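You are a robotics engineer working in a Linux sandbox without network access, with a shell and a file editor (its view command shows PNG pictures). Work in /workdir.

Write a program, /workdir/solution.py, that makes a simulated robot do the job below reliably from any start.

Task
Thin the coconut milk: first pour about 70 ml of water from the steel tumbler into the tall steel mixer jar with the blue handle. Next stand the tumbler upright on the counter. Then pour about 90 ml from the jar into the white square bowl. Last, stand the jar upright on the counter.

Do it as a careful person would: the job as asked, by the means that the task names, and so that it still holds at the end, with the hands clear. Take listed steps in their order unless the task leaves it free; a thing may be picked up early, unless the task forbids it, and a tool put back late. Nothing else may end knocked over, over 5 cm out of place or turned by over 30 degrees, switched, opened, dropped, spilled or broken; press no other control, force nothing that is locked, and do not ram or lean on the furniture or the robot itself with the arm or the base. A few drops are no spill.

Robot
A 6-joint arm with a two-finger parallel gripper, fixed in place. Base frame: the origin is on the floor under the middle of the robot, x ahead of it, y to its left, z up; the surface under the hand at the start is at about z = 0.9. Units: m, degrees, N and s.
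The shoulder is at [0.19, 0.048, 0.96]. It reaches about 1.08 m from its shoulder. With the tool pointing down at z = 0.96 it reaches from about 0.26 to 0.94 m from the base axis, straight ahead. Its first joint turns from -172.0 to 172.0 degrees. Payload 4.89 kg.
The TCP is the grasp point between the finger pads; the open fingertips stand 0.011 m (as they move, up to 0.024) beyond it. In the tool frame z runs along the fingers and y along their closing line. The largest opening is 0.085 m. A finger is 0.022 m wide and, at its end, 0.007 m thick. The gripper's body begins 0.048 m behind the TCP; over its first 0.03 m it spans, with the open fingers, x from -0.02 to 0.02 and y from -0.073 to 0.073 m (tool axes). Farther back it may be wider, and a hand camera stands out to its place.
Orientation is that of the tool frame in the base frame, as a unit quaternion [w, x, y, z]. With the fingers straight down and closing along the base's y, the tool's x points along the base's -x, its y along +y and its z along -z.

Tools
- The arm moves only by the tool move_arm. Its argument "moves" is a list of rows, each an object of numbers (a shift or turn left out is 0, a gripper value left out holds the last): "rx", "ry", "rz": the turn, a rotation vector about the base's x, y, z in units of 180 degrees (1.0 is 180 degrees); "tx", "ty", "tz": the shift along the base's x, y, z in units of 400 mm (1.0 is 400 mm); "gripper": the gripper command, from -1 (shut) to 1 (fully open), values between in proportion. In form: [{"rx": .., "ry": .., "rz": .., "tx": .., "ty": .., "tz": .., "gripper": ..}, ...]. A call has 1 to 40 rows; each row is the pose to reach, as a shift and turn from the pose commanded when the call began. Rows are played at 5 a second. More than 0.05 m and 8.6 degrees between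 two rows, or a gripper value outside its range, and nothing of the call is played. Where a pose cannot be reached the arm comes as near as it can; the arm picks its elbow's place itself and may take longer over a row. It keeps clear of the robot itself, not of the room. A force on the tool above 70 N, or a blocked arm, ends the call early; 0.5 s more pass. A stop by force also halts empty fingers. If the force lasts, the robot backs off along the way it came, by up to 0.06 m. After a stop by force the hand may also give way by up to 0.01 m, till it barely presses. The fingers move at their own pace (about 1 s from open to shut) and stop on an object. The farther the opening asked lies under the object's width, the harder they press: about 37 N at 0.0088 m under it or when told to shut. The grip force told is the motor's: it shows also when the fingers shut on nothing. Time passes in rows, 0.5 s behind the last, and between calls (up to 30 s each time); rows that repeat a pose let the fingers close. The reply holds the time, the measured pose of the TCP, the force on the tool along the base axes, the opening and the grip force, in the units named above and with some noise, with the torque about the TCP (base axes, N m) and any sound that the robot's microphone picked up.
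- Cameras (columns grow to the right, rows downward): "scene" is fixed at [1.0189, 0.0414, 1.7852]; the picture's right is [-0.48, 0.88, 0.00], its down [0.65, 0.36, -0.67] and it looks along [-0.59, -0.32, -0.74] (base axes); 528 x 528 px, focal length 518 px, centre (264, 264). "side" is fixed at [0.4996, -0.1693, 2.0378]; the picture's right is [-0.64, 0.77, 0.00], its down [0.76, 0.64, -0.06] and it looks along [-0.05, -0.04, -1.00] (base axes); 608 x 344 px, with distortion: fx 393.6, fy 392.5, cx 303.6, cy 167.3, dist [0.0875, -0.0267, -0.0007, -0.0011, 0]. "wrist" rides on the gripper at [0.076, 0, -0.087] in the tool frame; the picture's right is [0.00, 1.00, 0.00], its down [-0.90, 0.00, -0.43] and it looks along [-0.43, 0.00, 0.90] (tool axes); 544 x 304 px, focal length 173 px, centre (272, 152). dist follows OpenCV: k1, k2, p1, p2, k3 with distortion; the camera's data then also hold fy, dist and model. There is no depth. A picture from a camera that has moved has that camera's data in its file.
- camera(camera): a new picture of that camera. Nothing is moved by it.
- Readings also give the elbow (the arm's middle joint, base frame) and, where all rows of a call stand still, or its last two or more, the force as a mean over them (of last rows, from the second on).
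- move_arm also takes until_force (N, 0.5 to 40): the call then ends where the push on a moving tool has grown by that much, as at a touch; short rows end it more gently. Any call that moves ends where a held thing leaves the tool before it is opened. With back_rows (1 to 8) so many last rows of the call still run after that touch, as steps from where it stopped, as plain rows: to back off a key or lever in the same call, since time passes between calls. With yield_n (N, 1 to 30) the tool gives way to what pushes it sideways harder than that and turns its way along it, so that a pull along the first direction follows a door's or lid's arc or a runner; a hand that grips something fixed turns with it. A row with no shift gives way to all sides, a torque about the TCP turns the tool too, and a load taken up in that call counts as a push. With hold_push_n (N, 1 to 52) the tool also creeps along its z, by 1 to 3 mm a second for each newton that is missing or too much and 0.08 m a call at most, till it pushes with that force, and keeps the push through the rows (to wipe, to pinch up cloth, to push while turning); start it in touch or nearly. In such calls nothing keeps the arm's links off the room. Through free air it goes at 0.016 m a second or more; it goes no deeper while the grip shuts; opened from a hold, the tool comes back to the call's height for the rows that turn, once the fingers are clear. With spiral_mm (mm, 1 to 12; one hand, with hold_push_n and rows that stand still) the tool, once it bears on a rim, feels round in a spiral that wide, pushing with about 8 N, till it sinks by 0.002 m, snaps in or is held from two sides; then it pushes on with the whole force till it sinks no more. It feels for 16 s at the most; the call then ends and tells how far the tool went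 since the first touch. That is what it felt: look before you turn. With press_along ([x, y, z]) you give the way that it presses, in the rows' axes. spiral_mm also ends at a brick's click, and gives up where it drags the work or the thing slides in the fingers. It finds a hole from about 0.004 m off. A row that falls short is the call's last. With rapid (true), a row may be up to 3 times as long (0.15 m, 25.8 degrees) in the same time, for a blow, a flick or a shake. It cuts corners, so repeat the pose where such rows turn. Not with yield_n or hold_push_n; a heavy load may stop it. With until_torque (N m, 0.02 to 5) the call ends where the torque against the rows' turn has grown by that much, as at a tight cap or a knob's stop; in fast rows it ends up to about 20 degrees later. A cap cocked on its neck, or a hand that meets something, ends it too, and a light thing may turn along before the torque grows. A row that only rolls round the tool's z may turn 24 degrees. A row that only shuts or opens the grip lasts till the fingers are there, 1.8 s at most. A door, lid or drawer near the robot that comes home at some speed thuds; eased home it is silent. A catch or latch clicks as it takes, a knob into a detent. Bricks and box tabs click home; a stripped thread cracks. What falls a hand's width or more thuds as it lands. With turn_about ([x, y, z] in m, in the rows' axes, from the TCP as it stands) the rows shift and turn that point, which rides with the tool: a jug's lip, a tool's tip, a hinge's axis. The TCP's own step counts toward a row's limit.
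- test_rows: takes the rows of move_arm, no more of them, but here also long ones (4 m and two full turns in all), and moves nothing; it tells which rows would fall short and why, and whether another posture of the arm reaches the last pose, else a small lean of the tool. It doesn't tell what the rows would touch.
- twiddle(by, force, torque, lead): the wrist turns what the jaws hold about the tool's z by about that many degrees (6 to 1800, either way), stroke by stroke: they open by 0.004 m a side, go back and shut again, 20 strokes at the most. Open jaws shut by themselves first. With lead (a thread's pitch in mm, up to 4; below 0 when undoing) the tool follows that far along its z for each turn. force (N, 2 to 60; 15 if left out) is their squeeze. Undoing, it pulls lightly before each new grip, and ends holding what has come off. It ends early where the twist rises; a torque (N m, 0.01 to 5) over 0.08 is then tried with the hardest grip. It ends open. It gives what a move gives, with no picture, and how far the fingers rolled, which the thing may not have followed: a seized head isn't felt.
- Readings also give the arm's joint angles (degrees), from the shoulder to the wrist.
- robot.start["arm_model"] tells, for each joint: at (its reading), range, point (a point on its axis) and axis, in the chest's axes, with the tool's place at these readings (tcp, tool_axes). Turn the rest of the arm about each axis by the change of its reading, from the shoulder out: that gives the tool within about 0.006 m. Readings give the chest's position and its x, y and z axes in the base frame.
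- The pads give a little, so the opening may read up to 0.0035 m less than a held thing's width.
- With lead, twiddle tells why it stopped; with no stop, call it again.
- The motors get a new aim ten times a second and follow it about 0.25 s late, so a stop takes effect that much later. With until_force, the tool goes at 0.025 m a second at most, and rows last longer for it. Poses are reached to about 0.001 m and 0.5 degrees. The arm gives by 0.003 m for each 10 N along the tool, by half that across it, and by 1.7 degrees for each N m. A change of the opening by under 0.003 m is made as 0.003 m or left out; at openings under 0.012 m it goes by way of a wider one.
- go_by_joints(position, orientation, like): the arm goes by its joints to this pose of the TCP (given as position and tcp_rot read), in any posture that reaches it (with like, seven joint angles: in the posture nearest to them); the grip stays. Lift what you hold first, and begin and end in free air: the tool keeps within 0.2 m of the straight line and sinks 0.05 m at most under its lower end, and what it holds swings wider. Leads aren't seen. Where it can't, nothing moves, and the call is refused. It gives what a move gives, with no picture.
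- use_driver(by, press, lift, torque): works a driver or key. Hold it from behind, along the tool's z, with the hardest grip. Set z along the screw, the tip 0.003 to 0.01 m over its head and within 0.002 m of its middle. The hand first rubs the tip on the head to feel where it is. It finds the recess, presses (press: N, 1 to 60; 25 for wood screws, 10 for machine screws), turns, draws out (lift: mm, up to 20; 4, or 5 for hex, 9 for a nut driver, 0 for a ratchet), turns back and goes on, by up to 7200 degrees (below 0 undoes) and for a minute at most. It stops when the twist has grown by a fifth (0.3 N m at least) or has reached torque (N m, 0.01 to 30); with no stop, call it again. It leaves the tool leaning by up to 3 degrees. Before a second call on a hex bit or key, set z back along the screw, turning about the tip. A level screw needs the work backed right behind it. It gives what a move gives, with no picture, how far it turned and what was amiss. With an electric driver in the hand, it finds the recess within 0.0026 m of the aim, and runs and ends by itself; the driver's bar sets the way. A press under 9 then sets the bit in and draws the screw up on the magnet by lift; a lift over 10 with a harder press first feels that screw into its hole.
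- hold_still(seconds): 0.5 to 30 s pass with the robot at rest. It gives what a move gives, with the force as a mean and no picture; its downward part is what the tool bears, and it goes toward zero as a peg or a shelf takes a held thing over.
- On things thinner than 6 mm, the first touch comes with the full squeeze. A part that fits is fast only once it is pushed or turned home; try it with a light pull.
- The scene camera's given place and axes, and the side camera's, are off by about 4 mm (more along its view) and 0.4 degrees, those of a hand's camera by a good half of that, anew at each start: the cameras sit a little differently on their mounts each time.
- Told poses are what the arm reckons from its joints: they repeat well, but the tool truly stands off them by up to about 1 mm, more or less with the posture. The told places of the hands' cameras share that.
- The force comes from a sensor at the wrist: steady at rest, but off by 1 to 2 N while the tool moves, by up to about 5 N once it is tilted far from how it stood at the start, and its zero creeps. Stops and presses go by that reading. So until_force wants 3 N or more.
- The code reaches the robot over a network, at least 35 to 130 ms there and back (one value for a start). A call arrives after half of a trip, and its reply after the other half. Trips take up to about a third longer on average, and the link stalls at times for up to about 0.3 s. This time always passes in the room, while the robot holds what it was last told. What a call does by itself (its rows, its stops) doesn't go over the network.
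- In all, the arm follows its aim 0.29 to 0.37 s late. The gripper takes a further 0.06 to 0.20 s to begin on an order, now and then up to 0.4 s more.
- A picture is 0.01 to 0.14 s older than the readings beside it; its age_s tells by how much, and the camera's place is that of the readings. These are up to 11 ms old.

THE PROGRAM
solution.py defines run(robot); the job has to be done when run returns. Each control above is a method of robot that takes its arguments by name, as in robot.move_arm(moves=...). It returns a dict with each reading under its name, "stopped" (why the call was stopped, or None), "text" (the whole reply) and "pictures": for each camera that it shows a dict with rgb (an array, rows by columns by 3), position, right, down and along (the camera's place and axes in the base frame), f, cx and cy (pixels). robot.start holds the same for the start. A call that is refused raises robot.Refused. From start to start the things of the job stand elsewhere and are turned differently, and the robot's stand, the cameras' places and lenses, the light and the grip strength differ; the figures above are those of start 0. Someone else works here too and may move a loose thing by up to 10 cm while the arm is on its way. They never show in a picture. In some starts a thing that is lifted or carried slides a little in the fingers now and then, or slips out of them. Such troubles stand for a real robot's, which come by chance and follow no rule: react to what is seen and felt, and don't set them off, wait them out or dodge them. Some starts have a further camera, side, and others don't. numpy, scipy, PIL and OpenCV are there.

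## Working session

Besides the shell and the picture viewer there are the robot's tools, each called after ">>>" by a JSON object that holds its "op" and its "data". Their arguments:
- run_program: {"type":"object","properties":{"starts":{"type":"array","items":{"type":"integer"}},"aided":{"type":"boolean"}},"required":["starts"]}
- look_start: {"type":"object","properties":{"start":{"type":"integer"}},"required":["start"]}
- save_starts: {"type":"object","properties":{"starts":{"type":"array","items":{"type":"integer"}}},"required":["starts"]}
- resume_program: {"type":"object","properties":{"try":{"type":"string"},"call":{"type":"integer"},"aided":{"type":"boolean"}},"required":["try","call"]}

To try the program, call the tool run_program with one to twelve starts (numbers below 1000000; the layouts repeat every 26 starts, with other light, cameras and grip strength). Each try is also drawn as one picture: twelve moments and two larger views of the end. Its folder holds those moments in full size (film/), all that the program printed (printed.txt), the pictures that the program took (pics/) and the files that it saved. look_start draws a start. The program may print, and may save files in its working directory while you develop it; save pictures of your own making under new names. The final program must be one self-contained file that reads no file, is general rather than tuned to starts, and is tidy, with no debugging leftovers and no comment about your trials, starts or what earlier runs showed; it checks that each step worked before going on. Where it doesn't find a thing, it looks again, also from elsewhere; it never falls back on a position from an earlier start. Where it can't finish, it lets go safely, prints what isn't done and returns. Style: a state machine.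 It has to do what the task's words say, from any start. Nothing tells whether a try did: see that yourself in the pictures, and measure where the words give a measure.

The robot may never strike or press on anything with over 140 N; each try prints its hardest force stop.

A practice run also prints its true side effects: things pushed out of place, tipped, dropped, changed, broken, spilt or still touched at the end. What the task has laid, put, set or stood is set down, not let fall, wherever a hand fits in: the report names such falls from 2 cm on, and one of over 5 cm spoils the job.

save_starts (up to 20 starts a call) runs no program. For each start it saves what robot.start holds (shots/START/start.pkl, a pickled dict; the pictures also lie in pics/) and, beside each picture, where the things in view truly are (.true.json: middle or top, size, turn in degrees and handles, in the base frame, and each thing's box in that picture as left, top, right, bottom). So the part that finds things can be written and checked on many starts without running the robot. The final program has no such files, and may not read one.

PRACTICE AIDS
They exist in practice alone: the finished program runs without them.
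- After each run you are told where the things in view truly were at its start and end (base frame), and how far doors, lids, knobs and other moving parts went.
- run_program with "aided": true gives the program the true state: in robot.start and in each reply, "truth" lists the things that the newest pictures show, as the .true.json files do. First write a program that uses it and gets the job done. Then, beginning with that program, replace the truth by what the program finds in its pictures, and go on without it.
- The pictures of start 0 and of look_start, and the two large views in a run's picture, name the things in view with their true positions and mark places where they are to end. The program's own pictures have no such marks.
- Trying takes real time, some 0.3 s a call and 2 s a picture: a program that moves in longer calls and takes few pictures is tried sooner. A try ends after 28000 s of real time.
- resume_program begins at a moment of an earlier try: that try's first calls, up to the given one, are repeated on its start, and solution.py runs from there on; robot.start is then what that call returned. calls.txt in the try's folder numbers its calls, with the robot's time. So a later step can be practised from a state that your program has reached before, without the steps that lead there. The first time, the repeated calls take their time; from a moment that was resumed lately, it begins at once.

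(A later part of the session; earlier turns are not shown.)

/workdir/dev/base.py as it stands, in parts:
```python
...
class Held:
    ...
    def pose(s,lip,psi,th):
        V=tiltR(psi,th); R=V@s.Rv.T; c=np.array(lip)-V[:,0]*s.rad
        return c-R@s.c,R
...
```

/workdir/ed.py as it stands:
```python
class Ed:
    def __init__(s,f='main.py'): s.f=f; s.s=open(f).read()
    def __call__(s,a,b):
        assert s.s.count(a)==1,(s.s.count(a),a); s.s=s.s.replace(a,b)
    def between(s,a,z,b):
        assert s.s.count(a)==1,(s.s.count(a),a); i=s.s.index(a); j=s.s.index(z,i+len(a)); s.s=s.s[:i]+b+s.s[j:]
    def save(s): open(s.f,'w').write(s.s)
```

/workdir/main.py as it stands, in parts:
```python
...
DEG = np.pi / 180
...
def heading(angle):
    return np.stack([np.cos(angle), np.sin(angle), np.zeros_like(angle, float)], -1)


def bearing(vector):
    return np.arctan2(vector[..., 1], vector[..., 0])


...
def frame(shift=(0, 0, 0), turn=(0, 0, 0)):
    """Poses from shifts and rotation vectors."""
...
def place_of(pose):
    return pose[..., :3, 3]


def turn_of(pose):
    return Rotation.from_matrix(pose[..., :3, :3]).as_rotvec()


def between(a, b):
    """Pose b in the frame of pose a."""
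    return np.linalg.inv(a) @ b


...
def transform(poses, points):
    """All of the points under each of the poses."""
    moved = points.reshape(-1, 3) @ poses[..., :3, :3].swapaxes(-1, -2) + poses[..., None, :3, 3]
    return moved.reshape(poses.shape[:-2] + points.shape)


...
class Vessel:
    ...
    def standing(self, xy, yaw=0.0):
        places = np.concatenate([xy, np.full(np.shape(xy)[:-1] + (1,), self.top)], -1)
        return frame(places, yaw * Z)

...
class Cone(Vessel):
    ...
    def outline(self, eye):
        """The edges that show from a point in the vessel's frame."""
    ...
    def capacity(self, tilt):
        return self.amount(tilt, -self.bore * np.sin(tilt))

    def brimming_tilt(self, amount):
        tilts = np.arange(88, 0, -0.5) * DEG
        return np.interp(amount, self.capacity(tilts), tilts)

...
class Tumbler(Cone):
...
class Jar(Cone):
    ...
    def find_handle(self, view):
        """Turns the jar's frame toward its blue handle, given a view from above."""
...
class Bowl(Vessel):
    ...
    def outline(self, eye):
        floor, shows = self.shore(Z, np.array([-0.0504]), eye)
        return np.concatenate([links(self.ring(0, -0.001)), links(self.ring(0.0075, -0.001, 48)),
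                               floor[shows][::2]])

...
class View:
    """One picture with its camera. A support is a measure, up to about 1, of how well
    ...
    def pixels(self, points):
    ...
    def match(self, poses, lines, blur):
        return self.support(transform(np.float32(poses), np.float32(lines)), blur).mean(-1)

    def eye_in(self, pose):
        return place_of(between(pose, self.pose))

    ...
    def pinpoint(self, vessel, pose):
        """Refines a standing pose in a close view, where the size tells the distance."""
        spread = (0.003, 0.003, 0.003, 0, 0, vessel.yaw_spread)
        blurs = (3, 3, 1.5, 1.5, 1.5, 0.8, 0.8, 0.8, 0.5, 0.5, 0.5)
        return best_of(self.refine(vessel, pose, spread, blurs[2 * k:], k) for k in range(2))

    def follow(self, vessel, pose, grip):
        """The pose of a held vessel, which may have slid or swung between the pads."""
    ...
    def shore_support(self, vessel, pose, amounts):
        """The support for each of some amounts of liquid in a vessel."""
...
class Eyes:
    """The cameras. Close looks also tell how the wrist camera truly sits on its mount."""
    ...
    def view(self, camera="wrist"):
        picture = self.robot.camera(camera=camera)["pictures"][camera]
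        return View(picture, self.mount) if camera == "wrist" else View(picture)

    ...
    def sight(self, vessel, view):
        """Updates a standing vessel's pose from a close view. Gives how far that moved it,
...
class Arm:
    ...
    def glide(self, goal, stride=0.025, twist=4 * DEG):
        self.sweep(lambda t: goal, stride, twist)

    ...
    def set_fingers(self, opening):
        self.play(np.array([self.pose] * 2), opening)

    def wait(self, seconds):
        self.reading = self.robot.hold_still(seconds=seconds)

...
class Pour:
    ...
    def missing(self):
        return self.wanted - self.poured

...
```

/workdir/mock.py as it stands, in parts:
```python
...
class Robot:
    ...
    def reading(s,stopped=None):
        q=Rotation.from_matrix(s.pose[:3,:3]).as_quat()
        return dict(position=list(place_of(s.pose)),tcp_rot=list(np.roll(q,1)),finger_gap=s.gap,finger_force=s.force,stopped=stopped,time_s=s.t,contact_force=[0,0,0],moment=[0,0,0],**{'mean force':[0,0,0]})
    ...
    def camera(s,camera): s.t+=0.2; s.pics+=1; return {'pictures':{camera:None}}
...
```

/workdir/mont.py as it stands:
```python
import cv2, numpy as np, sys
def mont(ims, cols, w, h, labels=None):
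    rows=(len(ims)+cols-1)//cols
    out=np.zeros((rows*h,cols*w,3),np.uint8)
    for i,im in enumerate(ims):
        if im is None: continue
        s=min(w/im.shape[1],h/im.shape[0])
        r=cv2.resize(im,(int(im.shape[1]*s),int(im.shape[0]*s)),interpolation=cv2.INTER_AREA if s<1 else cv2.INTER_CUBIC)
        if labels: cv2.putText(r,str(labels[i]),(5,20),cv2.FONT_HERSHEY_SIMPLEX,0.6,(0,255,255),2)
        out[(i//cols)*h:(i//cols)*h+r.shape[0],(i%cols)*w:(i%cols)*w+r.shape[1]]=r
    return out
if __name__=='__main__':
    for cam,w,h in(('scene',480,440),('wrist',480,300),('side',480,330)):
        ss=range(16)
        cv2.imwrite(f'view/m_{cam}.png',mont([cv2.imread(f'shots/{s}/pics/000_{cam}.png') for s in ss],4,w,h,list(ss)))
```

```bash
cd /workdir; cat > tv.py <<'EOF'
import sys,pickle,glob,time
from main import *
from mont import mont
np.set_printoptions(precision=4,suppress=True,linewidth=200)
def load(f,mount=np.eye(4)):
    f=sorted(glob.glob(f))[0]; o=pickle.load(open(f,'rb')); k,p=list(o['pictures'].items())[0]
    v=View(p,mount if k=='wrist' else np.eye(4)); v.o=o; v.name=f.split('/')[-1][:-4]; v.T={t['name']:t for t in o.get('truth',[])}; return v
def tpose(T,v):
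    t=T[dict(tumbler='steel tumbler',jar='mixer jar',bowl='square bowl')[v.name]]
    return v.standing((np.array(t['centre'])-(0.027*heading(t['yaw']*DEG) if v.name=='jar' else 0))[:2],t['yaw']*DEG)
def draw(v,curves,sc=2,box=None,gam=0.8):
    im=cv2.resize((255*(v.rgb[...,::-1]/255.)**gam).astype(np.uint8),None,fx=sc,fy=sc,interpolation=cv2.INTER_CUBIC)
    for k,P in enumerate(curves):
        for u in v.pixels(P.reshape(-1,3)):
            if np.abs(u).max()<5000: cv2.circle(im,tuple(int(x) for x in ((u+0.5)*sc-0.5)*16),12,[(0,0,255),(0,255,0),(255,128,0),(0,255,255)][k%4],-1,cv2.LINE_AA,4)
    if box: l,t,r,b=box; im=im[int(t*sc):int(b*sc),int(l*sc):int(r*sc)]
    return np.ascontiguousarray(im)
def sheet(ims,cols,labs=None,out='view/a.png'):
    cv2.imwrite(out,mont(ims,cols,max(i.shape[1] for i in ims),max(i.shape[0] for i in ims),labs or ['']*len(ims)))
def outl(v,ves,pose): return transform(pose,ves.outline(v.eye_in(pose))[:,0])
EOF
cat > t_sight.py <<'EOF'
from tv import *
class R: start={'pictures':{}}
for s in (0,11,5,9):
    e=Eyes(R); T,J,B=Tumbler(),Jar(),Bowl()
    for n,ves in(('jar0',J),('pre',T),('jar1',J),('jpre',J),('jar2',J),('bowl',B)):
        try: v=load(f'runs/010_start{s}/p*_{n}.pkl',e.mount)
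        except IndexError: continue
        tp=tpose(v.T,ves); ves.pose=frame((0.008,-0.006,0))@tp; t0=time.process_time()
        sup=v.pinpoint(ves,ves.pose)
        m=e.sight(ves,v); h=''
        if ves is J: h=(J.find_handle(v),round((bearing(J.pose[:3,0])-bearing(tp[:3,0]))/DEG,1))
        print(s,n,'sup %.2f dz %.1f'%(sup[0],1e3*(sup[1][2,3]-ves.top)),m and round(m,4),'err',1e3*(place_of(ves.pose)-place_of(tp))[:2],'mount',1e3*place_of(e.mount),h,'%.1fs'%(time.process_time()-t0))
EOF
python3 t_sight.py
```

```text
0 jar0 sup 0.64 dz -2.6 0.0143 err [-4.6707  0.6857] mount [ 0.0013  0.483  -2.297 ] (True, np.float64(-1.3)) 0.3s
0 pre sup 0.48 dz -1.9 0.0097 err [2.0649 1.6257] mount [-0.0135 -1.7216 -2.8833]  0.4s
0 jar1 sup 0.64 dz -0.2 0.0143 err [-3.4103  2.5697] mount [-0.0151 -1.5935 -2.9896] (True, np.float64(-1.4)) 0.3s
0 jpre sup 0.47 dz -1.0 0.0124 err [-0.6416  2.91  ] mount [ 4.1839 -1.8817 -3.1534] (True, np.float64(-3.6)) 0.3s
0 jar2 sup 0.61 dz 0.3 0.0112 err [-0.3481  1.4497] mount [ 4.2359 -1.9142 -3.101 ] (True, np.float64(358.9)) 0.3s
0 bowl sup 0.66 dz -3.4 0.0094 err [2.0686 1.3563] mount [ 3.7534 -1.5585 -3.6687]  0.3s
11 jar0 sup 0.76 dz 4.1 0.0095 err [ 0.4238 -0.2368] mount [ 0.0083 -0.8032  3.7183] (True, np.float64(-0.4)) 0.3s
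11 pre sup 0.73 dz 0.8 0.0079 err [ 1.9135 -0.9174] mount [0.0057 0.1014 3.9632]  0.3s
11 jar1 sup 0.77 dz 0.4 0.0092 err [ 0.3065 -0.9315] mount [ 0.0032 -0.0938  4.1275] (True, np.float64(-0.4)) 0.3s
11 jpre sup 0.57 dz -0.8 0.011 err [-2.6187 -3.2491] mount [-0.3559  2.6072  4.3304] (True, np.float64(-3.0)) 0.3s
11 jar2 sup 0.75 dz 0.3 0.0082 err [ 0.0509 -3.8601] mount [0.8916 2.7868 4.4499] (True, np.float64(-1.1)) 0.3s
11 bowl sup 0.62 dz -2.9 0.0088 err [ 0.0621 -2.1102] mount [0.8122 3.0123 3.9448]  0.3s
5 jar0 sup 0.71 dz 5.9 0.0106 err [0.5227 1.5091] mount [-0.007  -1.1516  5.401 ] (False, np.float64(0.0)) 0.3s
5 pre sup 0.62 dz 0.9 0.0053 err [ 3.8157 -2.7267] mount [-0.011  -0.2844  5.6335]  0.3s
5 jar1 sup 0.69 dz 0.4 0.0106 err [0.3141 1.2532] mount [ 0.0036 -0.4679  5.7847] (False, np.float64(0.0)) 0.2s
5 jpre sup 0.57 dz 0.0 0.0143 err [-2.3108  3.9333] mount [-1.6306 -0.3415  5.9004] (True, np.float64(-2.8)) 0.3s
5 jar2 sup 0.72 dz 0.1 0.011 err [-0.742   0.7056] mount [-1.5928 -0.3581  5.9228] (False, np.float64(0.0)) 0.2s
5 bowl sup 0.54 dz -3.1 0.0111 err [0.4338 2.0776] mount [-2.5258  0.0204  5.395 ]  0.3s
9 jar0 sup 0.78 dz 3.6 0.0115 err [-0.4591  1.8057] mount [-0.0063 -0.6896  3.2318] (True, np.float64(1.2)) 0.3s
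9 pre sup 0.66 dz -1.2 0.0067 err [ 3.1704 -1.3608] mount [-0.003  -2.0279  2.8724]  0.3s
9 jar1 sup 0.67 dz -0.1 0.0123 err [-0.2351  3.0787] mount [-0.0075 -1.933   2.794 ] (True, np.float64(1.4)) 0.2s
9 jpre sup 0.51 dz 0.1 0.012 err [1.7523 4.2758] mount [ 3.0354 -2.8291  2.87  ] (True, np.float64(-0.5)) 0.3s
9 jar2 sup 0.66 dz -0.3 0.0093 err [4.2074 2.4523] mount [ 3.0103 -2.7948  2.8165] (True, np.float64(1.1)) 0.3s
9 bowl sup 0.65 dz -4.0 0.008 err [3.0305 0.3319] mount [ 2.694  -2.3683  2.1501]  0.3s
```

```bash
cd /workdir; cat > dev/hooks.py <<'EOF'


# ================================================================ DEV HOOKS
import pickle, time
np.set_printoptions(precision=4, suppress=True, linewidth=200)
CAL = __CAL__
LOG = []
G = {"n": 0, "state": "start", "job": None}


def log(*a):
    j = G["job"]
    with open("log.txt", "a") as f:
        f.write("%6.1f %-14s " % (j.arm.reading["time_s"] if j else 0, G["state"]) + " ".join(str(x) for x in a) + "\n")


def wrap(cls, name):
    def deco(fn):
        orig = getattr(cls, name)
        def w(*a, **k):
            return fn(orig, *a, **k)
        w.__name__ = name
        setattr(cls, name, w)
    return deco


@wrap(Eyes, "view")
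def _(orig, s, camera="wrist"):
    o = s.robot.camera(camera=camera)
    j = G["job"]
    G["n"] += 1
    p = j.pours[0] if j.pours else None
    o.update(reading={k: v for k, v in j.arm.reading.items() if k != "pictures"}, tool=j.arm.pose, mount=s.mount,
             vessels={v.name: v.pose for v in j.vessels},
             pour=p and {k: (v.name if isinstance(v, Vessel) else v) for k, v in vars(p).items()})
    pickle.dump(o, open("p%03d_%s_%s.pkl" % (G["n"], G["state"], camera), "wb"))
    picture = o["pictures"][camera]
    v = View(picture, s.mount) if camera == "wrist" else View(picture)
    v.n = G["n"]
    return v


@wrap(Eyes, "sight")
def _(orig, s, vessel, view):
    r = orig(s, vessel, view)
    sup = view.match(vessel.pose, vessel.outline(view.eye_in(vessel.pose)), 0.8)
    log("#%d sight" % view.n, vessel.name, "moved", r and round(r * 1e3, 1), "sup %.2f" % sup, place_of(vessel.pose), "mount", 1e3 * place_of(s.mount), turn_of(s.mount) / DEG)
    return r


@wrap(View, "follow")
def _(orig, s, vessel, pose, grip):
    sup, p = orig(s, vessel, pose, grip)
    d = between(pose, p)
    r = G["job"].arm.reading
    log("#%d follow sup %.2f" % (s.n, sup), "d", (1e3 * place_of(d)).round(1), (turn_of(d) / DEG).round(2), "tilt %.2f" % (np.arccos(min(p[2, 2], 1)) / DEG), "gap", r["finger_gap"], r["finger_force"], "F", r["contact_force"])
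    return sup, p


@wrap(View, "shore_support")
def _(orig, s, vessel, pose, amounts):
    r = orig(s, vessel, pose, amounts)
    log("#%d shore %s %.1f ml sup %.2f" % (s.n, vessel.name, amounts[r.argmax()], r.max()))
    return r


@wrap(Pour, "schedule")
def _(orig, s):
    t = orig(s)
    log("schedule content %.1f missing %.1f" % (s.content, s.missing()), "from %.1f peak %.2f end %.1f brim %.1f" % (s.tilt / DEG, t.max() / DEG, t[-1] / DEG, s.source.brimming_tilt(s.content) / DEG))
    return t


def weigh(j, tag, again):
    arm, src = j.arm, j.pour.source
    base = arm.pose
    arm.glide(frame((0.005 if src is j.tumbler else 0.011) * Z) @ base)
    arm.wait(1.5)
    arm.wait(1)
    a = arm.reading["mean force"][2]
    arm.set_fingers(src.opening)
    arm.wait(1)
    b = arm.reading["mean force"][2]
    print("WEIGH", src.name, tag, "%.1f g" % ((b - a) / 9.81e-3))
    log("WEIGH", src.name, tag, "%.1f g" % ((b - a) / 9.81e-3))
    if again:
        arm.glide(base)
        arm.set_fingers(-1.0)


for _name in ("survey inspect plan reach grasp lift carry aim measure tip check_amount bring_back set_down release "
              "check_standing check_bowl close_pour recover give_up").split():
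    if hasattr(Job, _name):
        def _state(orig, s, _name=_name):
            G["state"], G["job"] = _name, s
            t0 = time.process_time()
            try:
                r = orig(s)
            except Trouble as e:
                log("TROUBLE", e)
                raise
            p = s.pours[0] if s.pours else None
            extra = ""
            if _name == "plan":
                extra = "az %.0f yaw %.0f" % (p.azimuth / DEG, p.yaw / DEG)
            if _name in ("measure", "tip", "check_amount"):
                extra = "content %.1f poured %.1f" % (p.content, p.poured)
                if _name != "tip":
                    print(_name, p.source.name, extra)
            if _name == "set_down":
                extra = "landed dz %.1f F %s" % (1e3 * ((s.arm.pose @ np.linalg.inv(p.grip))[2, 3] - p.source.top), s.arm.reading["contact_force"])
            log("done cpu %.1f" % (time.process_time() - t0), extra)
            for k in range(CAL if _name in ("grasp", "set_down") else 0):
                weigh(s, _name, True)
            return r
        wrap(Job, _name)(_state)
EOF
cat > build.py <<'EOF'
import sys
cal=sys.argv[1] if len(sys.argv)>1 else '0'
extra=''.join(open(f).read() for f in sys.argv[2:])
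open('solution.py','w').write(open('main.py').read()+open('dev/hooks.py').read().replace('__CAL__',cal)+extra)
EOF
cat > t_follow.py <<'EOF'
from tv import *
MO={0:(4.2,-1.9,-3.1),11:(0.3,2.7,4.3),5:(-1.6,-0.4,5.9),9:(3,-2.8,2.8)}
def tool(v):
    r=v.o['reading']; return frame(r['position'],Rotation.from_quat(np.roll(r['tcp_rot'],-1)).as_rotvec())
for s in map(int,sys.argv[1:]):
    m=frame(np.array(MO[s])*1e-3); ims=[];labs=[]
    for f in sorted(glob.glob(f'runs/010_start{s}/p*.pkl')):
        n=f.split('_')[-1][:-4]
        if n in('jar0','jar1','jar2','bowl','pre','jpre') or n[0]=='s' and n!='shut': continue
        v=load(f,m)
        if n in('shut','jshut'):
            ves=Tumbler() if n=='shut' else Jar(); p=tpose(v.T,ves); T=tool(v)
            yaw=bearing(T[:3,2]) if n=='shut' else bearing(place_of(p)-place_of(T))
            grip=between(frame(place_of(p),yaw*Z),T)
        t0=time.process_time(); e=tool(v)@np.linalg.inv(grip); sup,p=v.follow(ves,e,grip); d=between(e,p); grip=between(p,tool(v))
        am=np.arange(*ves.fills,0.5); am=np.arange(20,ves.fills[1],0.5); r=v.shore_support(ves,p,am); k=r.argmax(); far=np.abs(am-am[k])>0.15*am[k]+8
        print(s,n.ljust(8),'sup %.2f'%sup,(1e3*place_of(d)).round(1),(turn_of(d)/DEG).round(1),'tilt %.1f'%(np.arccos(p[2,2])/DEG),'ml %.0f (%.2f) 2nd %.0f (%.2f) cap %.0f'%(am[k],r[k],am[far][r[far].argmax()],r[far].max(),ves.capacity(np.arccos(p[2,2]))),'%.1fs'%(time.process_time()-t0))
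EOF
python3 t_follow.py 0 9 > /tmp/a.txt & python3 t_follow.py 11 5; wait; cat /tmp/a.txt
```

```text
11 shut     sup 0.82 [ 0.8 -0.7 -2.5] [-0.2 -0.2 -0. ] tilt 0.3 ml 35 (0.75) 2nd 22 (0.52) cap 335 0.3s
11 t0       sup 0.75 [ 0.4  0.  -0.6] [-0.1  0.   0. ] tilt 0.4 ml 34 (0.74) 2nd 158 (0.43) cap 335 0.3s
11 t20a     sup 0.73 [ 0.3 -0.   0. ] [0.2 0.  0. ] tilt 19.7 ml 157 (0.93) 2nd 232 (0.28) cap 287 0.3s
11 t35a     sup 0.82 [-0.1  0.2 -0.2] [-0.1 -0.1  0. ] tilt 34.8 ml 156 (0.91) 2nd 211 (0.27) cap 243 0.3s
11 t45a     sup 0.73 [ 0.3 -0.1  0.3] [0.1 0.  0. ] tilt 44.8 ml 146 (0.62) 2nd 196 (0.28) cap 208 0.3s
11 t52a     sup 0.81 [ 0.3 -0.4  0.1] [-0.1  0.  -0. ] tilt 51.8 ml 149 (0.57) 2nd 202 (0.14) cap 176 0.3s
11 t58a     sup 0.78 [-0.   0.4 -0.2] [ 0.1 -0.2  0. ] tilt 57.5 ml 141 (0.49) 2nd 256 (0.18) cap 143 0.4s
11 t58b     sup 0.78 [-0. -0. -0.] [0.1 0.  0. ] tilt 57.4 ml 135 (0.43) 2nd 164 (0.19) cap 144 0.4s
11 t64a     sup 0.71 [ 0.4 -0.3  0.1] [-0.1 -0.  -0. ] tilt 63.3 ml 118 (0.42) 2nd 146 (0.27) cap 105 0.3s
11 t64b     sup 0.72 [-0.1 -0.   0. ] [-0. -0.  0.] tilt 63.3 ml 91 (0.48) 2nd 113 (0.21) cap 105 0.3s
11 t70a     sup 0.74 [ 0.1  0.4 -0.3] [-0.1  0.1  0. ] tilt 69.5 ml 81 (0.35) 2nd 118 (0.16) cap 67 0.3s
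11 t70b     sup 0.75 [0.  0.1 0.1] [ 0.1 -0.   0. ] tilt 69.5 ml 56 (0.53) 2nd 72 (0.18) cap 67 0.3s
11 back62   sup 0.76 [-0.5 -0.2  0. ] [ 0.  -0.2  0. ] tilt 61.7 ml 62 (0.50) 2nd 80 (0.28) cap 115 0.3s
11 back45   sup 0.74 [ 0.  -0.1  0.2] [0.1 0.2 0. ] tilt 44.8 ml 68 (0.81) 2nd 197 (0.21) cap 208 0.3s
11 back20   sup 0.76 [-0.8  0.  -0.2] [ 0. -0.  0.] tilt 19.5 ml 70 (0.67) 2nd 244 (0.32) cap 287 0.3s
11 back0    sup 0.76 [-0.3 -0.1  0.4] [-0.1  0.   0. ] tilt 0.3 ml 20 (0.55) 2nd 69 (0.42) cap 335 0.3s
11 down     sup 0.81 [-0.2  0.3  0.2] [ 0.  -0.2  0. ] tilt 0.4 ml 67 (0.59) 2nd 20 (0.58) cap 334 0.3s
11 jshut    sup 0.53 [-2.5 -0.8 -1.3] [0.1 0.1 0. ] tilt 0.1 ml 588 (0.59) 2nd 396 (0.16) cap 2032 0.9s
11 jup      sup 0.54 [ 0.4 -1.2 -1.6] [ 0.3  1.4 -0. ] tilt 1.9 ml 582 (0.50) 2nd 686 (0.25) cap 2001 0.4s
11 j20a     sup 0.52 [ 0.9  0.3 -0.6] [ 0.2 -0.1  0. ] tilt 21.1 ml 575 (0.63) 2nd 46 (0.20) cap 1639 0.4s
11 j35a     sup 0.55 [-0.   0.2  0.7] [-0.  -0.6 -0.4] tilt 35.5 ml 558 (0.45) 2nd 650 (0.16) cap 1332 0.5s
11 j45a     sup 0.55 [-0.5  0.3  1.1] [ 0.1 -0.8  0. ] tilt 44.5 ml 550 (0.55) 2nd 459 (0.17) cap 1099 0.5s
11 j50a     sup 0.58 [-0.6  0.  -0. ] [ 0.1 -0.3 -0.3] tilt 49.5 ml 526 (0.62) 2nd 614 (0.23) cap 946 0.4s
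11 j53a     sup 0.58 [0.2 0.1 0.1] [0.1 0.1 0. ] tilt 52.4 ml 522 (0.62) 2nd 609 (0.32) cap 846 0.4s
11 j56a     sup 0.59 [ 0.5 -0.5 -0.1] [-0.2  0.1 -0. ] tilt 55.6 ml 534 (0.66) 2nd 910 (0.20) cap 729 0.5s
11 j58a     sup 0.60 [-0.5 -0.   0.5] [ 0.2 -0.1 -0.3] tilt 57.6 ml 538 (0.72) 2nd 881 (0.23) cap 657 0.4s
11 j60a     sup 0.59 [ 0.4 -0.3 -0.1] [-0.  -0.1 -0. ] tilt 59.6 ml 530 (0.64) 2nd 899 (0.25) cap 585 0.4s
11 j62a     sup 0.57 [-0.   0.4  0.1] [ 0.1 -0.1 -0.3] tilt 61.4 ml 526 (0.73) 2nd 865 (0.33) cap 522 0.4s
11 j62b     sup 0.58 [-0.1 -0.2  0.2] [-0.  0. -0.] tilt 61.5 ml 486 (0.60) 2nd 866 (0.31) cap 520 0.7s
11 j64a     sup 0.54 [-0.2  0.4  0. ] [ 0.  -0.1  0. ] tilt 63.2 ml 488 (0.82) 2nd 850 (0.36) cap 462 0.9s
11 j64b     sup 0.60 [ 0.1 -0.2 -0. ] [-0.1  0.2 -0. ] tilt 63.4 ml 454 (0.71) 2nd 846 (0.40) cap 456 0.9s
11 jback59  sup 0.58 [-0.1 -0.1 -0.1] [-0.  0. -0.] tilt 58.9 ml 487 (0.64) 2nd 888 (0.21) cap 608 0.9s
11 jback45  sup 0.52 [-0.2 -0.2 -0.1] [ 0.1 -0.2 -0.3] tilt 44.8 ml 494 (0.84) 2nd 412 (0.17) cap 1091 0.8s
11 jback20  sup 0.54 [ 0.8  0.4 -1.4] [1.  1.4 0. ] tilt 21.4 ml 490 (0.56) 2nd 126 (0.30) cap 1634 0.9s
11 jback0   sup 0.49 [-0.1 -0.2 -0.1] [-0.1  0.3  0. ] tilt 2.3 ml 503 (0.59) 2nd 602 (0.17) cap 1993 0.9s
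5 shut     sup 0.75 [ 5.7  1.4 -0.3] [-0.5 -0.2 -0. ] tilt 0.6 ml 38 (0.70) 2nd 179 (0.48) cap 334 0.3s
5 t0       sup 0.69 [-1.  -0.7  0. ] [0.3 0.1 0. ] tilt 0.2 ml 36 (0.72) 2nd 178 (0.52) cap 335 0.3s
5 t20a     sup 0.72 [ 0.4 -0.1 -0.1] [0.  0.1 0. ] tilt 19.8 ml 177 (0.88) 2nd 20 (0.22) cap 287 0.4s
5 t35a     sup 0.79 [-0.5 -0.3  0.4] [-0.  -0.2  0. ] tilt 34.6 ml 170 (0.69) 2nd 264 (0.24) cap 244 0.4s
5 t45a     sup 0.78 [ 0.7  0.3 -0.3] [-0.1 -0.1  0. ] tilt 45.1 ml 168 (0.61) 2nd 264 (0.20) cap 206 0.3s
5 t52a     sup 0.71 [-0.2  0.3 -0.1] [0.1 0.  0. ] tilt 51.7 ml 166 (0.69) 2nd 199 (0.20) cap 176 0.3s
5 t58a     sup 0.68 [ 0.1 -0.2  0.2] [-0.1  0.   0. ] tilt 57.7 ml 148 (0.50) 2nd 220 (0.17) cap 142 0.3s
5 t58b     sup 0.69 [-0.  0.  0.] [ 0.2 -0.2  0. ] tilt 57.5 ml 124 (0.57) 2nd 156 (0.21) cap 143 0.3s
5 t64a     sup 0.70 [-0.   0.3  0.2] [-0.  -0.1  0. ] tilt 63.7 ml 110 (0.50) 2nd 153 (0.22) cap 102 0.3s
5 t64b     sup 0.69 [-0.  -0.3 -0. ] [ 0.2 -0.2  0. ] tilt 63.5 ml 94 (0.50) 2nd 118 (0.22) cap 103 0.3s
5 t70a     sup 0.72 [0.2 0.  0.3] [-0.2  0.1 -0. ] tilt 69.7 ml 74 (0.43) 2nd 94 (0.29) cap 66 0.3s
5 t70b     sup 0.76 [ 0.  -0.1 -0.1] [0.1 0.  0. ] tilt 69.6 ml 58 (0.49) 2nd 75 (0.18) cap 66 0.3s
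5 back62   sup 0.72 [-0.2 -0.3 -0.2] [ 0.1 -0.2 -0. ] tilt 61.4 ml 58 (0.58) 2nd 75 (0.29) cap 117 0.3s
5 back45   sup 0.77 [-0.   0.1 -0.3] [-0.2  0.1 -0. ] tilt 44.7 ml 70 (0.83) 2nd 226 (0.18) cap 208 0.4s
5 back20   sup 0.73 [ 0.   0.4 -0.2] [ 0.1  0.1 -0. ] tilt 19.5 ml 72 (0.60) 2nd 276 (0.23) cap 287 0.4s
5 back0    sup 0.69 [-0.3 -0.2  0. ] [0. 0. 0.] tilt 0.6 ml 20 (0.59) 2nd 71 (0.51) cap 334 0.4s
5 down     sup 0.74 [ 0.9  0.7 -0.1] [-0.1  0.3 -0. ] tilt 0.5 ml 20 (0.57) 2nd 70 (0.46) cap 334 0.4s
5 jshut    sup 0.49 [-2.8  2.1 -2.8] [-0.4 -0.1  0. ] tilt 0.4 ml 608 (0.56) 2nd 20 (0.14) cap 2029 0.8s
5 jup      sup 0.47 [ 1.5 -0.4 -2.5] [ 0.4  1.8 -0. ] tilt 1.3 ml 606 (0.49) 2nd 60 (0.24) cap 2011 0.8s
5 j20a     sup 0.58 [-1.  -0.4  1. ] [ 0.4 -0.1 -0.4] tilt 20.8 ml 628 (0.41) 2nd 500 (0.14) cap 1646 0.6s
5 j35a     sup 0.55 [ 0.7  0.2 -0.8] [-0.1 -0.2 -0.4] tilt 36.0 ml 570 (0.60) 2nd 476 (0.16) cap 1322 0.5s
5 j45a     sup 0.53 [-0.9 -0.8  1.5] [ 0.6 -1.3 -0.3] tilt 44.6 ml 590 (0.69) 2nd 472 (0.18) cap 1096 0.4s
5 j50a     sup 0.59 [0.4 0.5 0.3] [ 0.   0.1 -0.3] tilt 49.8 ml 552 (0.68) 2nd 643 (0.30) cap 938 0.4s
5 j53a     sup 0.57 [-1.1 -0.6 -0.4] [-0.1  0.1 -0.3] tilt 52.6 ml 536 (0.56) 2nd 625 (0.28) cap 840 0.5s
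5 j56a     sup 0.58 [0.3 0.5 0.6] [-0.  -0.1 -0. ] tilt 55.7 ml 524 (0.52) 2nd 610 (0.35) cap 725 0.8s
5 j58a     sup 0.61 [ 0.1  0.  -0.4] [ 0.1  0.1 -0.3] tilt 57.6 ml 546 (0.58) 2nd 888 (0.20) cap 654 0.8s
5 j60a     sup 0.57 [-0.2  0.   0.6] [ 0.1 -0.2 -0.3] tilt 59.7 ml 524 (0.55) 2nd 611 (0.42) cap 581 0.9s
5 j62a     sup 0.51 [ 0.3 -0.1 -0.4] [-0.   0.2  0. ] tilt 61.6 ml 554 (0.77) 2nd 852 (0.32) cap 514 0.8s
5 j62b     sup 0.58 [-0.1  0.1  0.2] [-0.1  0.  -0.3] tilt 61.7 ml 508 (0.69) 2nd 860 (0.31) cap 514 0.8s
5 j64a     sup 0.51 [-0.3 -0.5 -0. ] [ 0.1 -0.2  0. ] tilt 63.7 ml 482 (0.48) 2nd 834 (0.44) cap 446 0.6s
5 j64b     sup 0.58 [ 0.1  0.3 -0. ] [-0.1 -0.  -0. ] tilt 63.8 ml 432 (0.68) 2nd 831 (0.42) cap 445 0.4s
5 jback59  sup 0.56 [0.4 0.1 0. ] [0.1 0.1 0. ] tilt 58.8 ml 469 (0.65) 2nd 888 (0.22) cap 611 0.4s
5 jback45  sup 0.52 [-0.2 -0.3  0.2] [-0.  -0.1 -0. ] tilt 45.0 ml 476 (0.81) 2nd 396 (0.19) cap 1085 0.5s
5 jback20  sup 0.52 [ 0.7 -0.  -1.3] [0.9 1.2 0. ] tilt 21.0 ml 483 (0.60) 2nd 112 (0.25) cap 1642 0.5s
5 jback0   sup 0.45 [-0.3 -0.1 -1.1] [-0.1  0.3 -0.4] tilt 2.4 ml 480 (0.52) 2nd 400 (0.14) cap 1992 0.5s
0 shut     sup 0.58 [ 3.  -2.8 -1.3] [ 0.3 -0.2 -0. ] tilt 0.3 ml 42 (0.50) 2nd 192 (0.42) cap 335 0.4s
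0 t0       sup 0.52 [ 0.2 -0.1 -0. ] [-0.   0.2 -0. ] tilt 0.1 ml 44 (0.66) 2nd 194 (0.42) cap 335 0.4s
0 t20a     sup 0.57 [ 0.5  0.2 -0.2] [-0.  0. -0.] tilt 20.0 ml 191 (0.82) 2nd 270 (0.27) cap 286 0.3s
0 t35a     sup 0.56 [ 0.  -0.2 -0.3] [ 0.3 -0.2 -0. ] tilt 34.7 ml 185 (0.50) 2nd 280 (0.27) cap 244 0.3s
0 t45a     sup 0.52 [ 0.2 -0.1  0.1] [ 0.  -0.1  0. ] tilt 44.7 ml 186 (0.42) 2nd 258 (0.13) cap 208 0.3s
0 t52a     sup 0.60 [ 0.2  0.2 -0.2] [ 0.1 -0.2 -0. ] tilt 51.4 ml 188 (0.34) 2nd 236 (0.16) cap 177 0.3s
0 t58a     sup 0.55 [-0.6  0.1  0.3] [ 0.  -0.8  0. ] tilt 56.6 ml 162 (0.41) 2nd 194 (0.16) cap 149 0.4s
0 t58b     sup 0.58 [-0.2 -0.2 -0. ] [ 0.  -0.6 -0. ] tilt 56.0 ml 154 (0.36) 2nd 186 (0.21) cap 152 0.3s
0 t64a     sup 0.50 [-0.2 -0.2 -0.4] [-0.2 -0.7 -0. ] tilt 61.3 ml 138 (0.37) 2nd 173 (0.22) cap 118 0.3s
0 t64b     sup 0.48 [-0.1  0.1  0.1] [ 0.1 -0.  -0. ] tilt 61.3 ml 109 (0.40) 2nd 134 (0.25) cap 118 0.4s
0 t70a     sup 0.48 [ 0.6 -0.4 -0.1] [0.4 0.3 0. ] tilt 67.4 ml 100 (0.26) 2nd 124 (0.18) cap 79 0.4s
0 t70b     sup 0.50 [-0.5  0.1  0. ] [-0.6 -0.9  0.1] tilt 66.5 ml 74 (0.33) 2nd 107 (0.16) cap 84 0.3s
0 back62   sup 0.52 [-0.1  0.6  0.2] [0.2 0.6 0. ] tilt 59.5 ml 71 (0.40) 2nd 100 (0.28) cap 130 0.3s
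0 back45   sup 0.51 [-0.2 -0.2  0.4] [0.3 0.2 0. ] tilt 42.7 ml 86 (0.66) 2nd 206 (0.16) cap 216 0.3s
0 back20   sup 0.54 [-0.7 -0.4  0. ] [ 0.3 -0.1 -0. ] tilt 17.4 ml 87 (0.55) 2nd 271 (0.34) cap 293 0.3s
0 back0    sup 0.46 [ 0.1 -0.3 -0.1] [-0.7 -0.2  0. ] tilt 3.1 ml 20 (0.56) 2nd 42 (0.25) cap 328 0.3s
0 down     sup 0.58 [2.8 0.6 0.8] [-0.1  2.5  0. ] tilt 0.3 ml 20 (0.56) 2nd 84 (0.35) cap 335 0.4s
0 jshut    sup 0.43 [-1.2  0.8 -4. ] [ 0.3  0.2 -0.3] tilt 0.4 ml 596 (0.49) 2nd 694 (0.14) cap 2030 0.5s
0 jup      sup 0.40 [ 1.1 -0.4 -1.6] [0.1 1.4 0. ] tilt 1.5 ml 598 (0.34) 2nd 696 (0.13) cap 2008 0.4s
0 j20a     sup 0.44 [ 0.7 -0.8 -3. ] [ 1.7 -0.3  0. ] tilt 20.9 ml 593 (0.53) 2nd 79 (0.24) cap 1643 0.5s
0 j35a     sup 0.42 [-0.6 -1.  -3.6] [ 0.9 -1.3  0. ] tilt 34.5 ml 512 (0.44) 2nd 658 (0.29) cap 1356 0.5s
0 j45a     sup 0.48 [ 0.3  0.2 -0. ] [ 0.1 -0.2 -0. ] tilt 44.3 ml 528 (0.57) 2nd 616 (0.20) cap 1105 0.4s
0 j50a     sup 0.52 [-0.3 -0.1  0.2] [-0.1  0.3  0. ] tilt 49.5 ml 540 (0.59) 2nd 450 (0.20) cap 947 0.5s
0 j53a     sup 0.50 [0.  0.2 0.1] [-0. -0. -0.] tilt 52.7 ml 528 (0.44) 2nd 1076 (0.23) cap 837 0.5s
0 j56a     sup 0.50 [ 0.3 -0.1 -0.5] [ 0.1 -0.1 -0.3] tilt 55.3 ml 535 (0.56) 2nd 1062 (0.29) cap 738 0.4s
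0 j58a     sup 0.50 [-0.2  0.   0.3] [-0.1  0.1 -0.3] tilt 57.5 ml 528 (0.47) 2nd 1052 (0.36) cap 659 0.4s
0 j58b     sup 0.51 [0.1 0.2 0. ] [-0.   0.1 -0. ] tilt 58.0 ml 526 (0.56) 2nd 1046 (0.35) cap 641 0.5s
0 j60a     sup 0.49 [ 0.2 -0.2 -0.2] [ 0.  0. -0.] tilt 59.8 ml 530 (0.54) 2nd 1018 (0.42) cap 578 0.4s
0 j62a     sup 0.46 [ 0.2 -0.2 -0.1] [ 0.1 -0.1  0. ] tilt 61.7 ml 542 (0.61) 2nd 984 (0.44) cap 512 0.5s
0 j62b     sup 0.48 [-0.8 -0.2  0.6] [-0.1 -0.1 -0.3] tilt 61.6 ml 492 (0.64) 2nd 974 (0.44) cap 515 0.6s
0 jback57  sup 0.51 [ 0.2  0.6 -0.1] [-0.2  0.1  0. ] tilt 56.9 ml 492 (0.50) 2nd 1041 (0.35) cap 679 0.9s
0 jback45  sup 0.50 [ 0.  -0.5 -0.3] [ 0.2 -0.2 -0.3] tilt 44.6 ml 592 (0.36) 2nd 495 (0.17) cap 1096 0.9s
0 jback20  sup 0.43 [-0.2  0.2 -0.3] [-0.1  1.   0. ] tilt 21.3 ml 536 (0.55) 2nd 100 (0.17) cap 1636 0.8s
0 jback0   sup 0.39 [-0.   0.2 -0.5] [-0.   0.3 -0.4] tilt 3.1 ml 570 (0.52) 2nd 685 (0.11) cap 1977 0.9s
9 shut     sup 0.80 [ 4.9 -1.9 -0.1] [-0.1 -0.1 -0. ] tilt 0.1 ml 29 (0.72) 2nd 42 (0.50) cap 335 0.4s
9 t0       sup 0.72 [  4.2   0.3 -31.5] [-0.2  6.1  0. ] tilt 6.0 ml 20 (0.54) 2nd 151 (0.50) cap 321 0.3s
9 t20a     sup 0.76 [-6.2  0.1  9.8] [  0.  -22.4  -0.1] tilt 3.2 ml 26 (0.65) 2nd 154 (0.59) cap 328 0.4s
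9 t35a     sup 0.78 [-6.6  0.1 11.5] [  0.7 -13.7   0. ] tilt 4.4 ml 154 (0.44) 2nd 74 (0.37) cap 325 0.3s
9 t45a     sup 0.56 [-3.7  0.5  3.9] [ 1.  -7.8  0.1] tilt 6.4 ml 124 (0.45) 2nd 280 (0.31) cap 320 0.3s
9 t52a     sup 0.56 [-0.2  0.8  1.6] [-1.3 -6.   0. ] tilt 7.1 ml 136 (0.43) 2nd 198 (0.32) cap 318 0.3s
9 t58a     sup 0.76 [-0.3 -1.5  3. ] [ 0.5 -8.   0.1] tilt 5.1 ml 150 (0.92) 2nd 119 (0.28) cap 323 0.2s
9 t58b     sup 0.74 [0.1 0.1 0.1] [-0.1 -0.2  0. ] tilt 5.0 ml 150 (0.98) 2nd 42 (0.27) cap 323 0.2s
9 t64a     sup 0.73 [ 0.2 -0.2  1.1] [ 0.1 -2.6  0. ] tilt 8.1 ml 150 (0.99) 2nd 276 (0.34) cap 316 0.3s
9 t64b     sup 0.73 [-0.1 -0.   0.1] [-0.  -0.5  0. ] tilt 7.7 ml 150 (1.01) 2nd 276 (0.36) cap 317 0.3s
9 t70a     sup 0.76 [0.5 0.4 1. ] [-0.1 -2.4  0. ] tilt 11.3 ml 150 (0.99) 2nd 280 (0.30) cap 308 0.2s
9 t70b     sup 0.75 [ 0.1 -0.1  0.2] [ 0.1 -0.4 -0. ] tilt 11.0 ml 150 (0.97) 2nd 279 (0.31) cap 309 0.2s
9 back62   sup 0.73 [-0.  -0.5  0.2] [-0.1 -0.3  0. ] tilt 3.5 ml 149 (0.98) 2nd 269 (0.27) cap 327 0.2s
9 back45   sup 0.58 [ 45.    0.7 -26.7] [-0.6  7.5 -0. ] tilt 0.8 ml 140 (0.49) 2nd 110 (0.28) cap 333 0.2s
9 back20   sup 0.62 [-28.9   0.  -22.3] [-0.1 31.1  0. ] tilt 0.3 ml 131 (0.43) 2nd 64 (0.42) cap 335 0.3s
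9 back0    sup 0.42 [-25.3  -0.4 -16.6] [ 0.8 18.2 -0.1] tilt 1.4 ml 136 (0.21) 2nd 202 (0.19) cap 332 0.4s
9 down     sup 0.15 [-13.9   1.6  -7.7] [-4.2  3.6  0.1] tilt 4.2 ml 228 (0.08) 2nd 154 (0.06) cap 325 0.4s
9 jshut    sup 0.38 [ 0.3  5.2 -2.7] [-0.4  0.4 -0.3] tilt 0.6 ml 879 (0.16) 2nd 504 (0.14) cap 2026 0.9s
9 jup      sup 0.40 [ 1.4  0.3 -4. ] [-0.5  3.3 -0. ] tilt 3.9 ml 496 (0.19) 2nd 712 (0.18) cap 1963 0.9s
9 j20a     sup 0.41 [-1.4  0.8  2.3] [ 0.3 -2.3  0. ] tilt 20.7 ml 640 (0.35) 2nd 745 (0.16) cap 1647 0.9s
9 j35a     sup 0.42 [ 0.6 -0.2  0.4] [-0.1 -0.3  0. ] tilt 36.0 ml 612 (0.64) 2nd 479 (0.30) cap 1320 0.6s
9 j45a     sup 0.43 [  8.9 -10.9 -50.4] [-20.4  -4.9  -0.9] tilt 44.9 ml 831 (0.29) 2nd 1010 (0.23) cap 1088 0.4s
9 j50a     sup 0.45 [ 1.7 -0.6 -1.2] [ 8.1 -6.3 -0.3] tilt 41.1 ml 788 (0.18) 2nd 1160 (0.17) cap 1193 0.4s
9 j50b     sup 0.35 [-0.2 -1.9 -0.7] [-3.9 -3.4 -0. ] tilt 39.0 ml 788 (0.23) 2nd 925 (0.19) cap 1248 0.4s
9 j53a     sup 0.39 [ 2.2  4.  17.1] [-16.8   0.1   2.5] tilt 48.6 ml 1044 (0.18) 2nd 741 (0.16) cap 974 0.5s
9 j56a     sup 0.37 [ 7.2 20.4 -2. ] [-22.2   0.9   2.2] tilt 63.4 ml 976 (0.23) 2nd 1130 (0.15) cap 456 0.8s
9 j58a     sup 0.31 [0.5 5.3 2.5] [-5.2 -3.4  1.2] tilt 64.5 ml 772 (0.11) 2nd 976 (0.11) cap 422 0.9s
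9 j60a     sup 0.33 [2.  4.4 2.6] [-6.4  0.4  0.7] tilt 69.2 ml 608 (0.14) 2nd 54 (0.10) cap 285 0.9s
9 j60b     sup 0.30 [-2.7  4.1 -3.3] [-1.3 -1.3 -0. ] tilt 68.9 ml 605 (0.15) 2nd 20 (0.14) cap 293 0.9s
9 jback55  sup 0.30 [ -0.8  13.5 -12.1] [ 2.1  0.2 -0.8] tilt 66.6 ml 260 (0.20) 2nd 690 (0.13) cap 357 0.9s
9 jback45  sup 0.31 [ -3.6  26.4 -19.4] [ 1.6 -6.3  1. ] tilt 60.3 ml 568 (0.24) 2nd 852 (0.16) cap 560 0.5s
9 jback20  sup 0.28 [-12.3  17.2 -18.9] [-7.8 -7.2  2.9] tilt 69.3 ml 168 (0.06) 2nd 83 (0.05) cap 281 0.4s
9 jback0   sup 0.31 [-5.4  5.4 -2. ] [-7.9 -6.9  3.8] tilt 86.2 ml 237 (1.31) 2nd 316 (0.96) cap 0 0.4s
```

```bash
cd /workdir; python3 - <<'EOF'
from ed import Ed
rep=Ed('dev/hooks.py')
rep('''    if again:
        arm.glide(base)
''','''    if again:
        arm.glide(base)
        for _ in range(3):
            j.eyes.view()
''')
rep.save()
EOF
python3 build.py 2; python3 -c "import solution"
```

```text
(no output)
```

>>> {"op": "run_program", "data": {"starts": [11], "aided": true}}

```text
start 11: the program ran to its end; ended at 261 s after 165 calls; force stops 0; side effects: none; picture: runs/012_start11/film.png
truly, at the start (base frame, m): steel tumbler middle [0.577, -0.578, 0.953], turned 34.0 degrees; mixer jar middle [0.466, -0.255, 1.008], turned -89.0 degrees; black granite counter top [0.8, -0.3, 0.9], turned -90.0 degrees; square bowl middle [0.741, -0.083, 0.932], turned -79.0 degrees
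truly, at the end (base frame, m): steel tumbler middle [0.574, -0.578, 0.953], turned 35.0 degrees; mixer jar middle [0.461, -0.255, 1.008], turned -95.0 degrees; black granite counter top [0.8, -0.3, 0.9], turned -90.0 degrees; square bowl middle [0.741, -0.083, 0.932], turned -79.0 degrees; square plate middle [0.695, -0.044, 0.908], turned -85.0 degrees; strainer middle [0.847, -0.294, 0.976], turned -139.0 degrees; coconut pulp middle [0.911, -0.24, 0.967]; chilli paste bowl middle [0.635, -0.103, 0.918], turned -90.0 degrees; steel pot middle [0.913, -0.239, 0.95], turned -90.0 degrees; teaspoon middle [0.9, 0.065, 0.907], turned -6.0 degrees; steel bowl middle [0.9, 0.175, 0.928], turned -90.0 degrees; measuring jug middle [0.7, 0.235, 0.972], turned -110.0 degrees; salt bowl middle [1.015, 0.23, 0.916], turned -90.0 degrees; kokum bowl middle [0.88, 0.3, 0.923], turned -90.0 degrees; mixer jar lid middle [1.15, 0.13, 0.925], turned -70.0 degrees
truly, parts that move: mixer speed dial turns from 0 (shut) to 105 (open) degrees: -0 at the start, -0 to -0 on the way, -0 at the end; mixer reset button slides from 0 (shut) to 3 (open) mm: -0 at the start, -0 to -0 on the way, -0 at the end; mixer coupler turns from 0 (shut) to 360 (open) degrees: -0 at the start, -0 to -0 on the way, -0 at the end
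WEIGH tumbler grasp 255.9 g
WEIGH tumbler grasp 242.6 g
measure tumbler content 145.6 poured 0.0
check_amount tumbler content 64.1 poured 81.5
WEIGH tumbler set_down 168.2 g
WEIGH tumbler set_down 181.4 g
Poured about 82 ml from the tumbler into the jar; the tumbler stands upright.
WEIGH jar grasp 1321.1 g
WEIGH jar grasp 1323.1 g
measure jar content 517.5 poured 0.0
check_amount jar content 411.0 poured 106.5
WEIGH jar set_down 1181.4 g
WEIGH jar set_down 1197.8 g
The bowl shows 111 ml.
Poured about 106 ml from the jar into the bowl; the jar stands upright.
```

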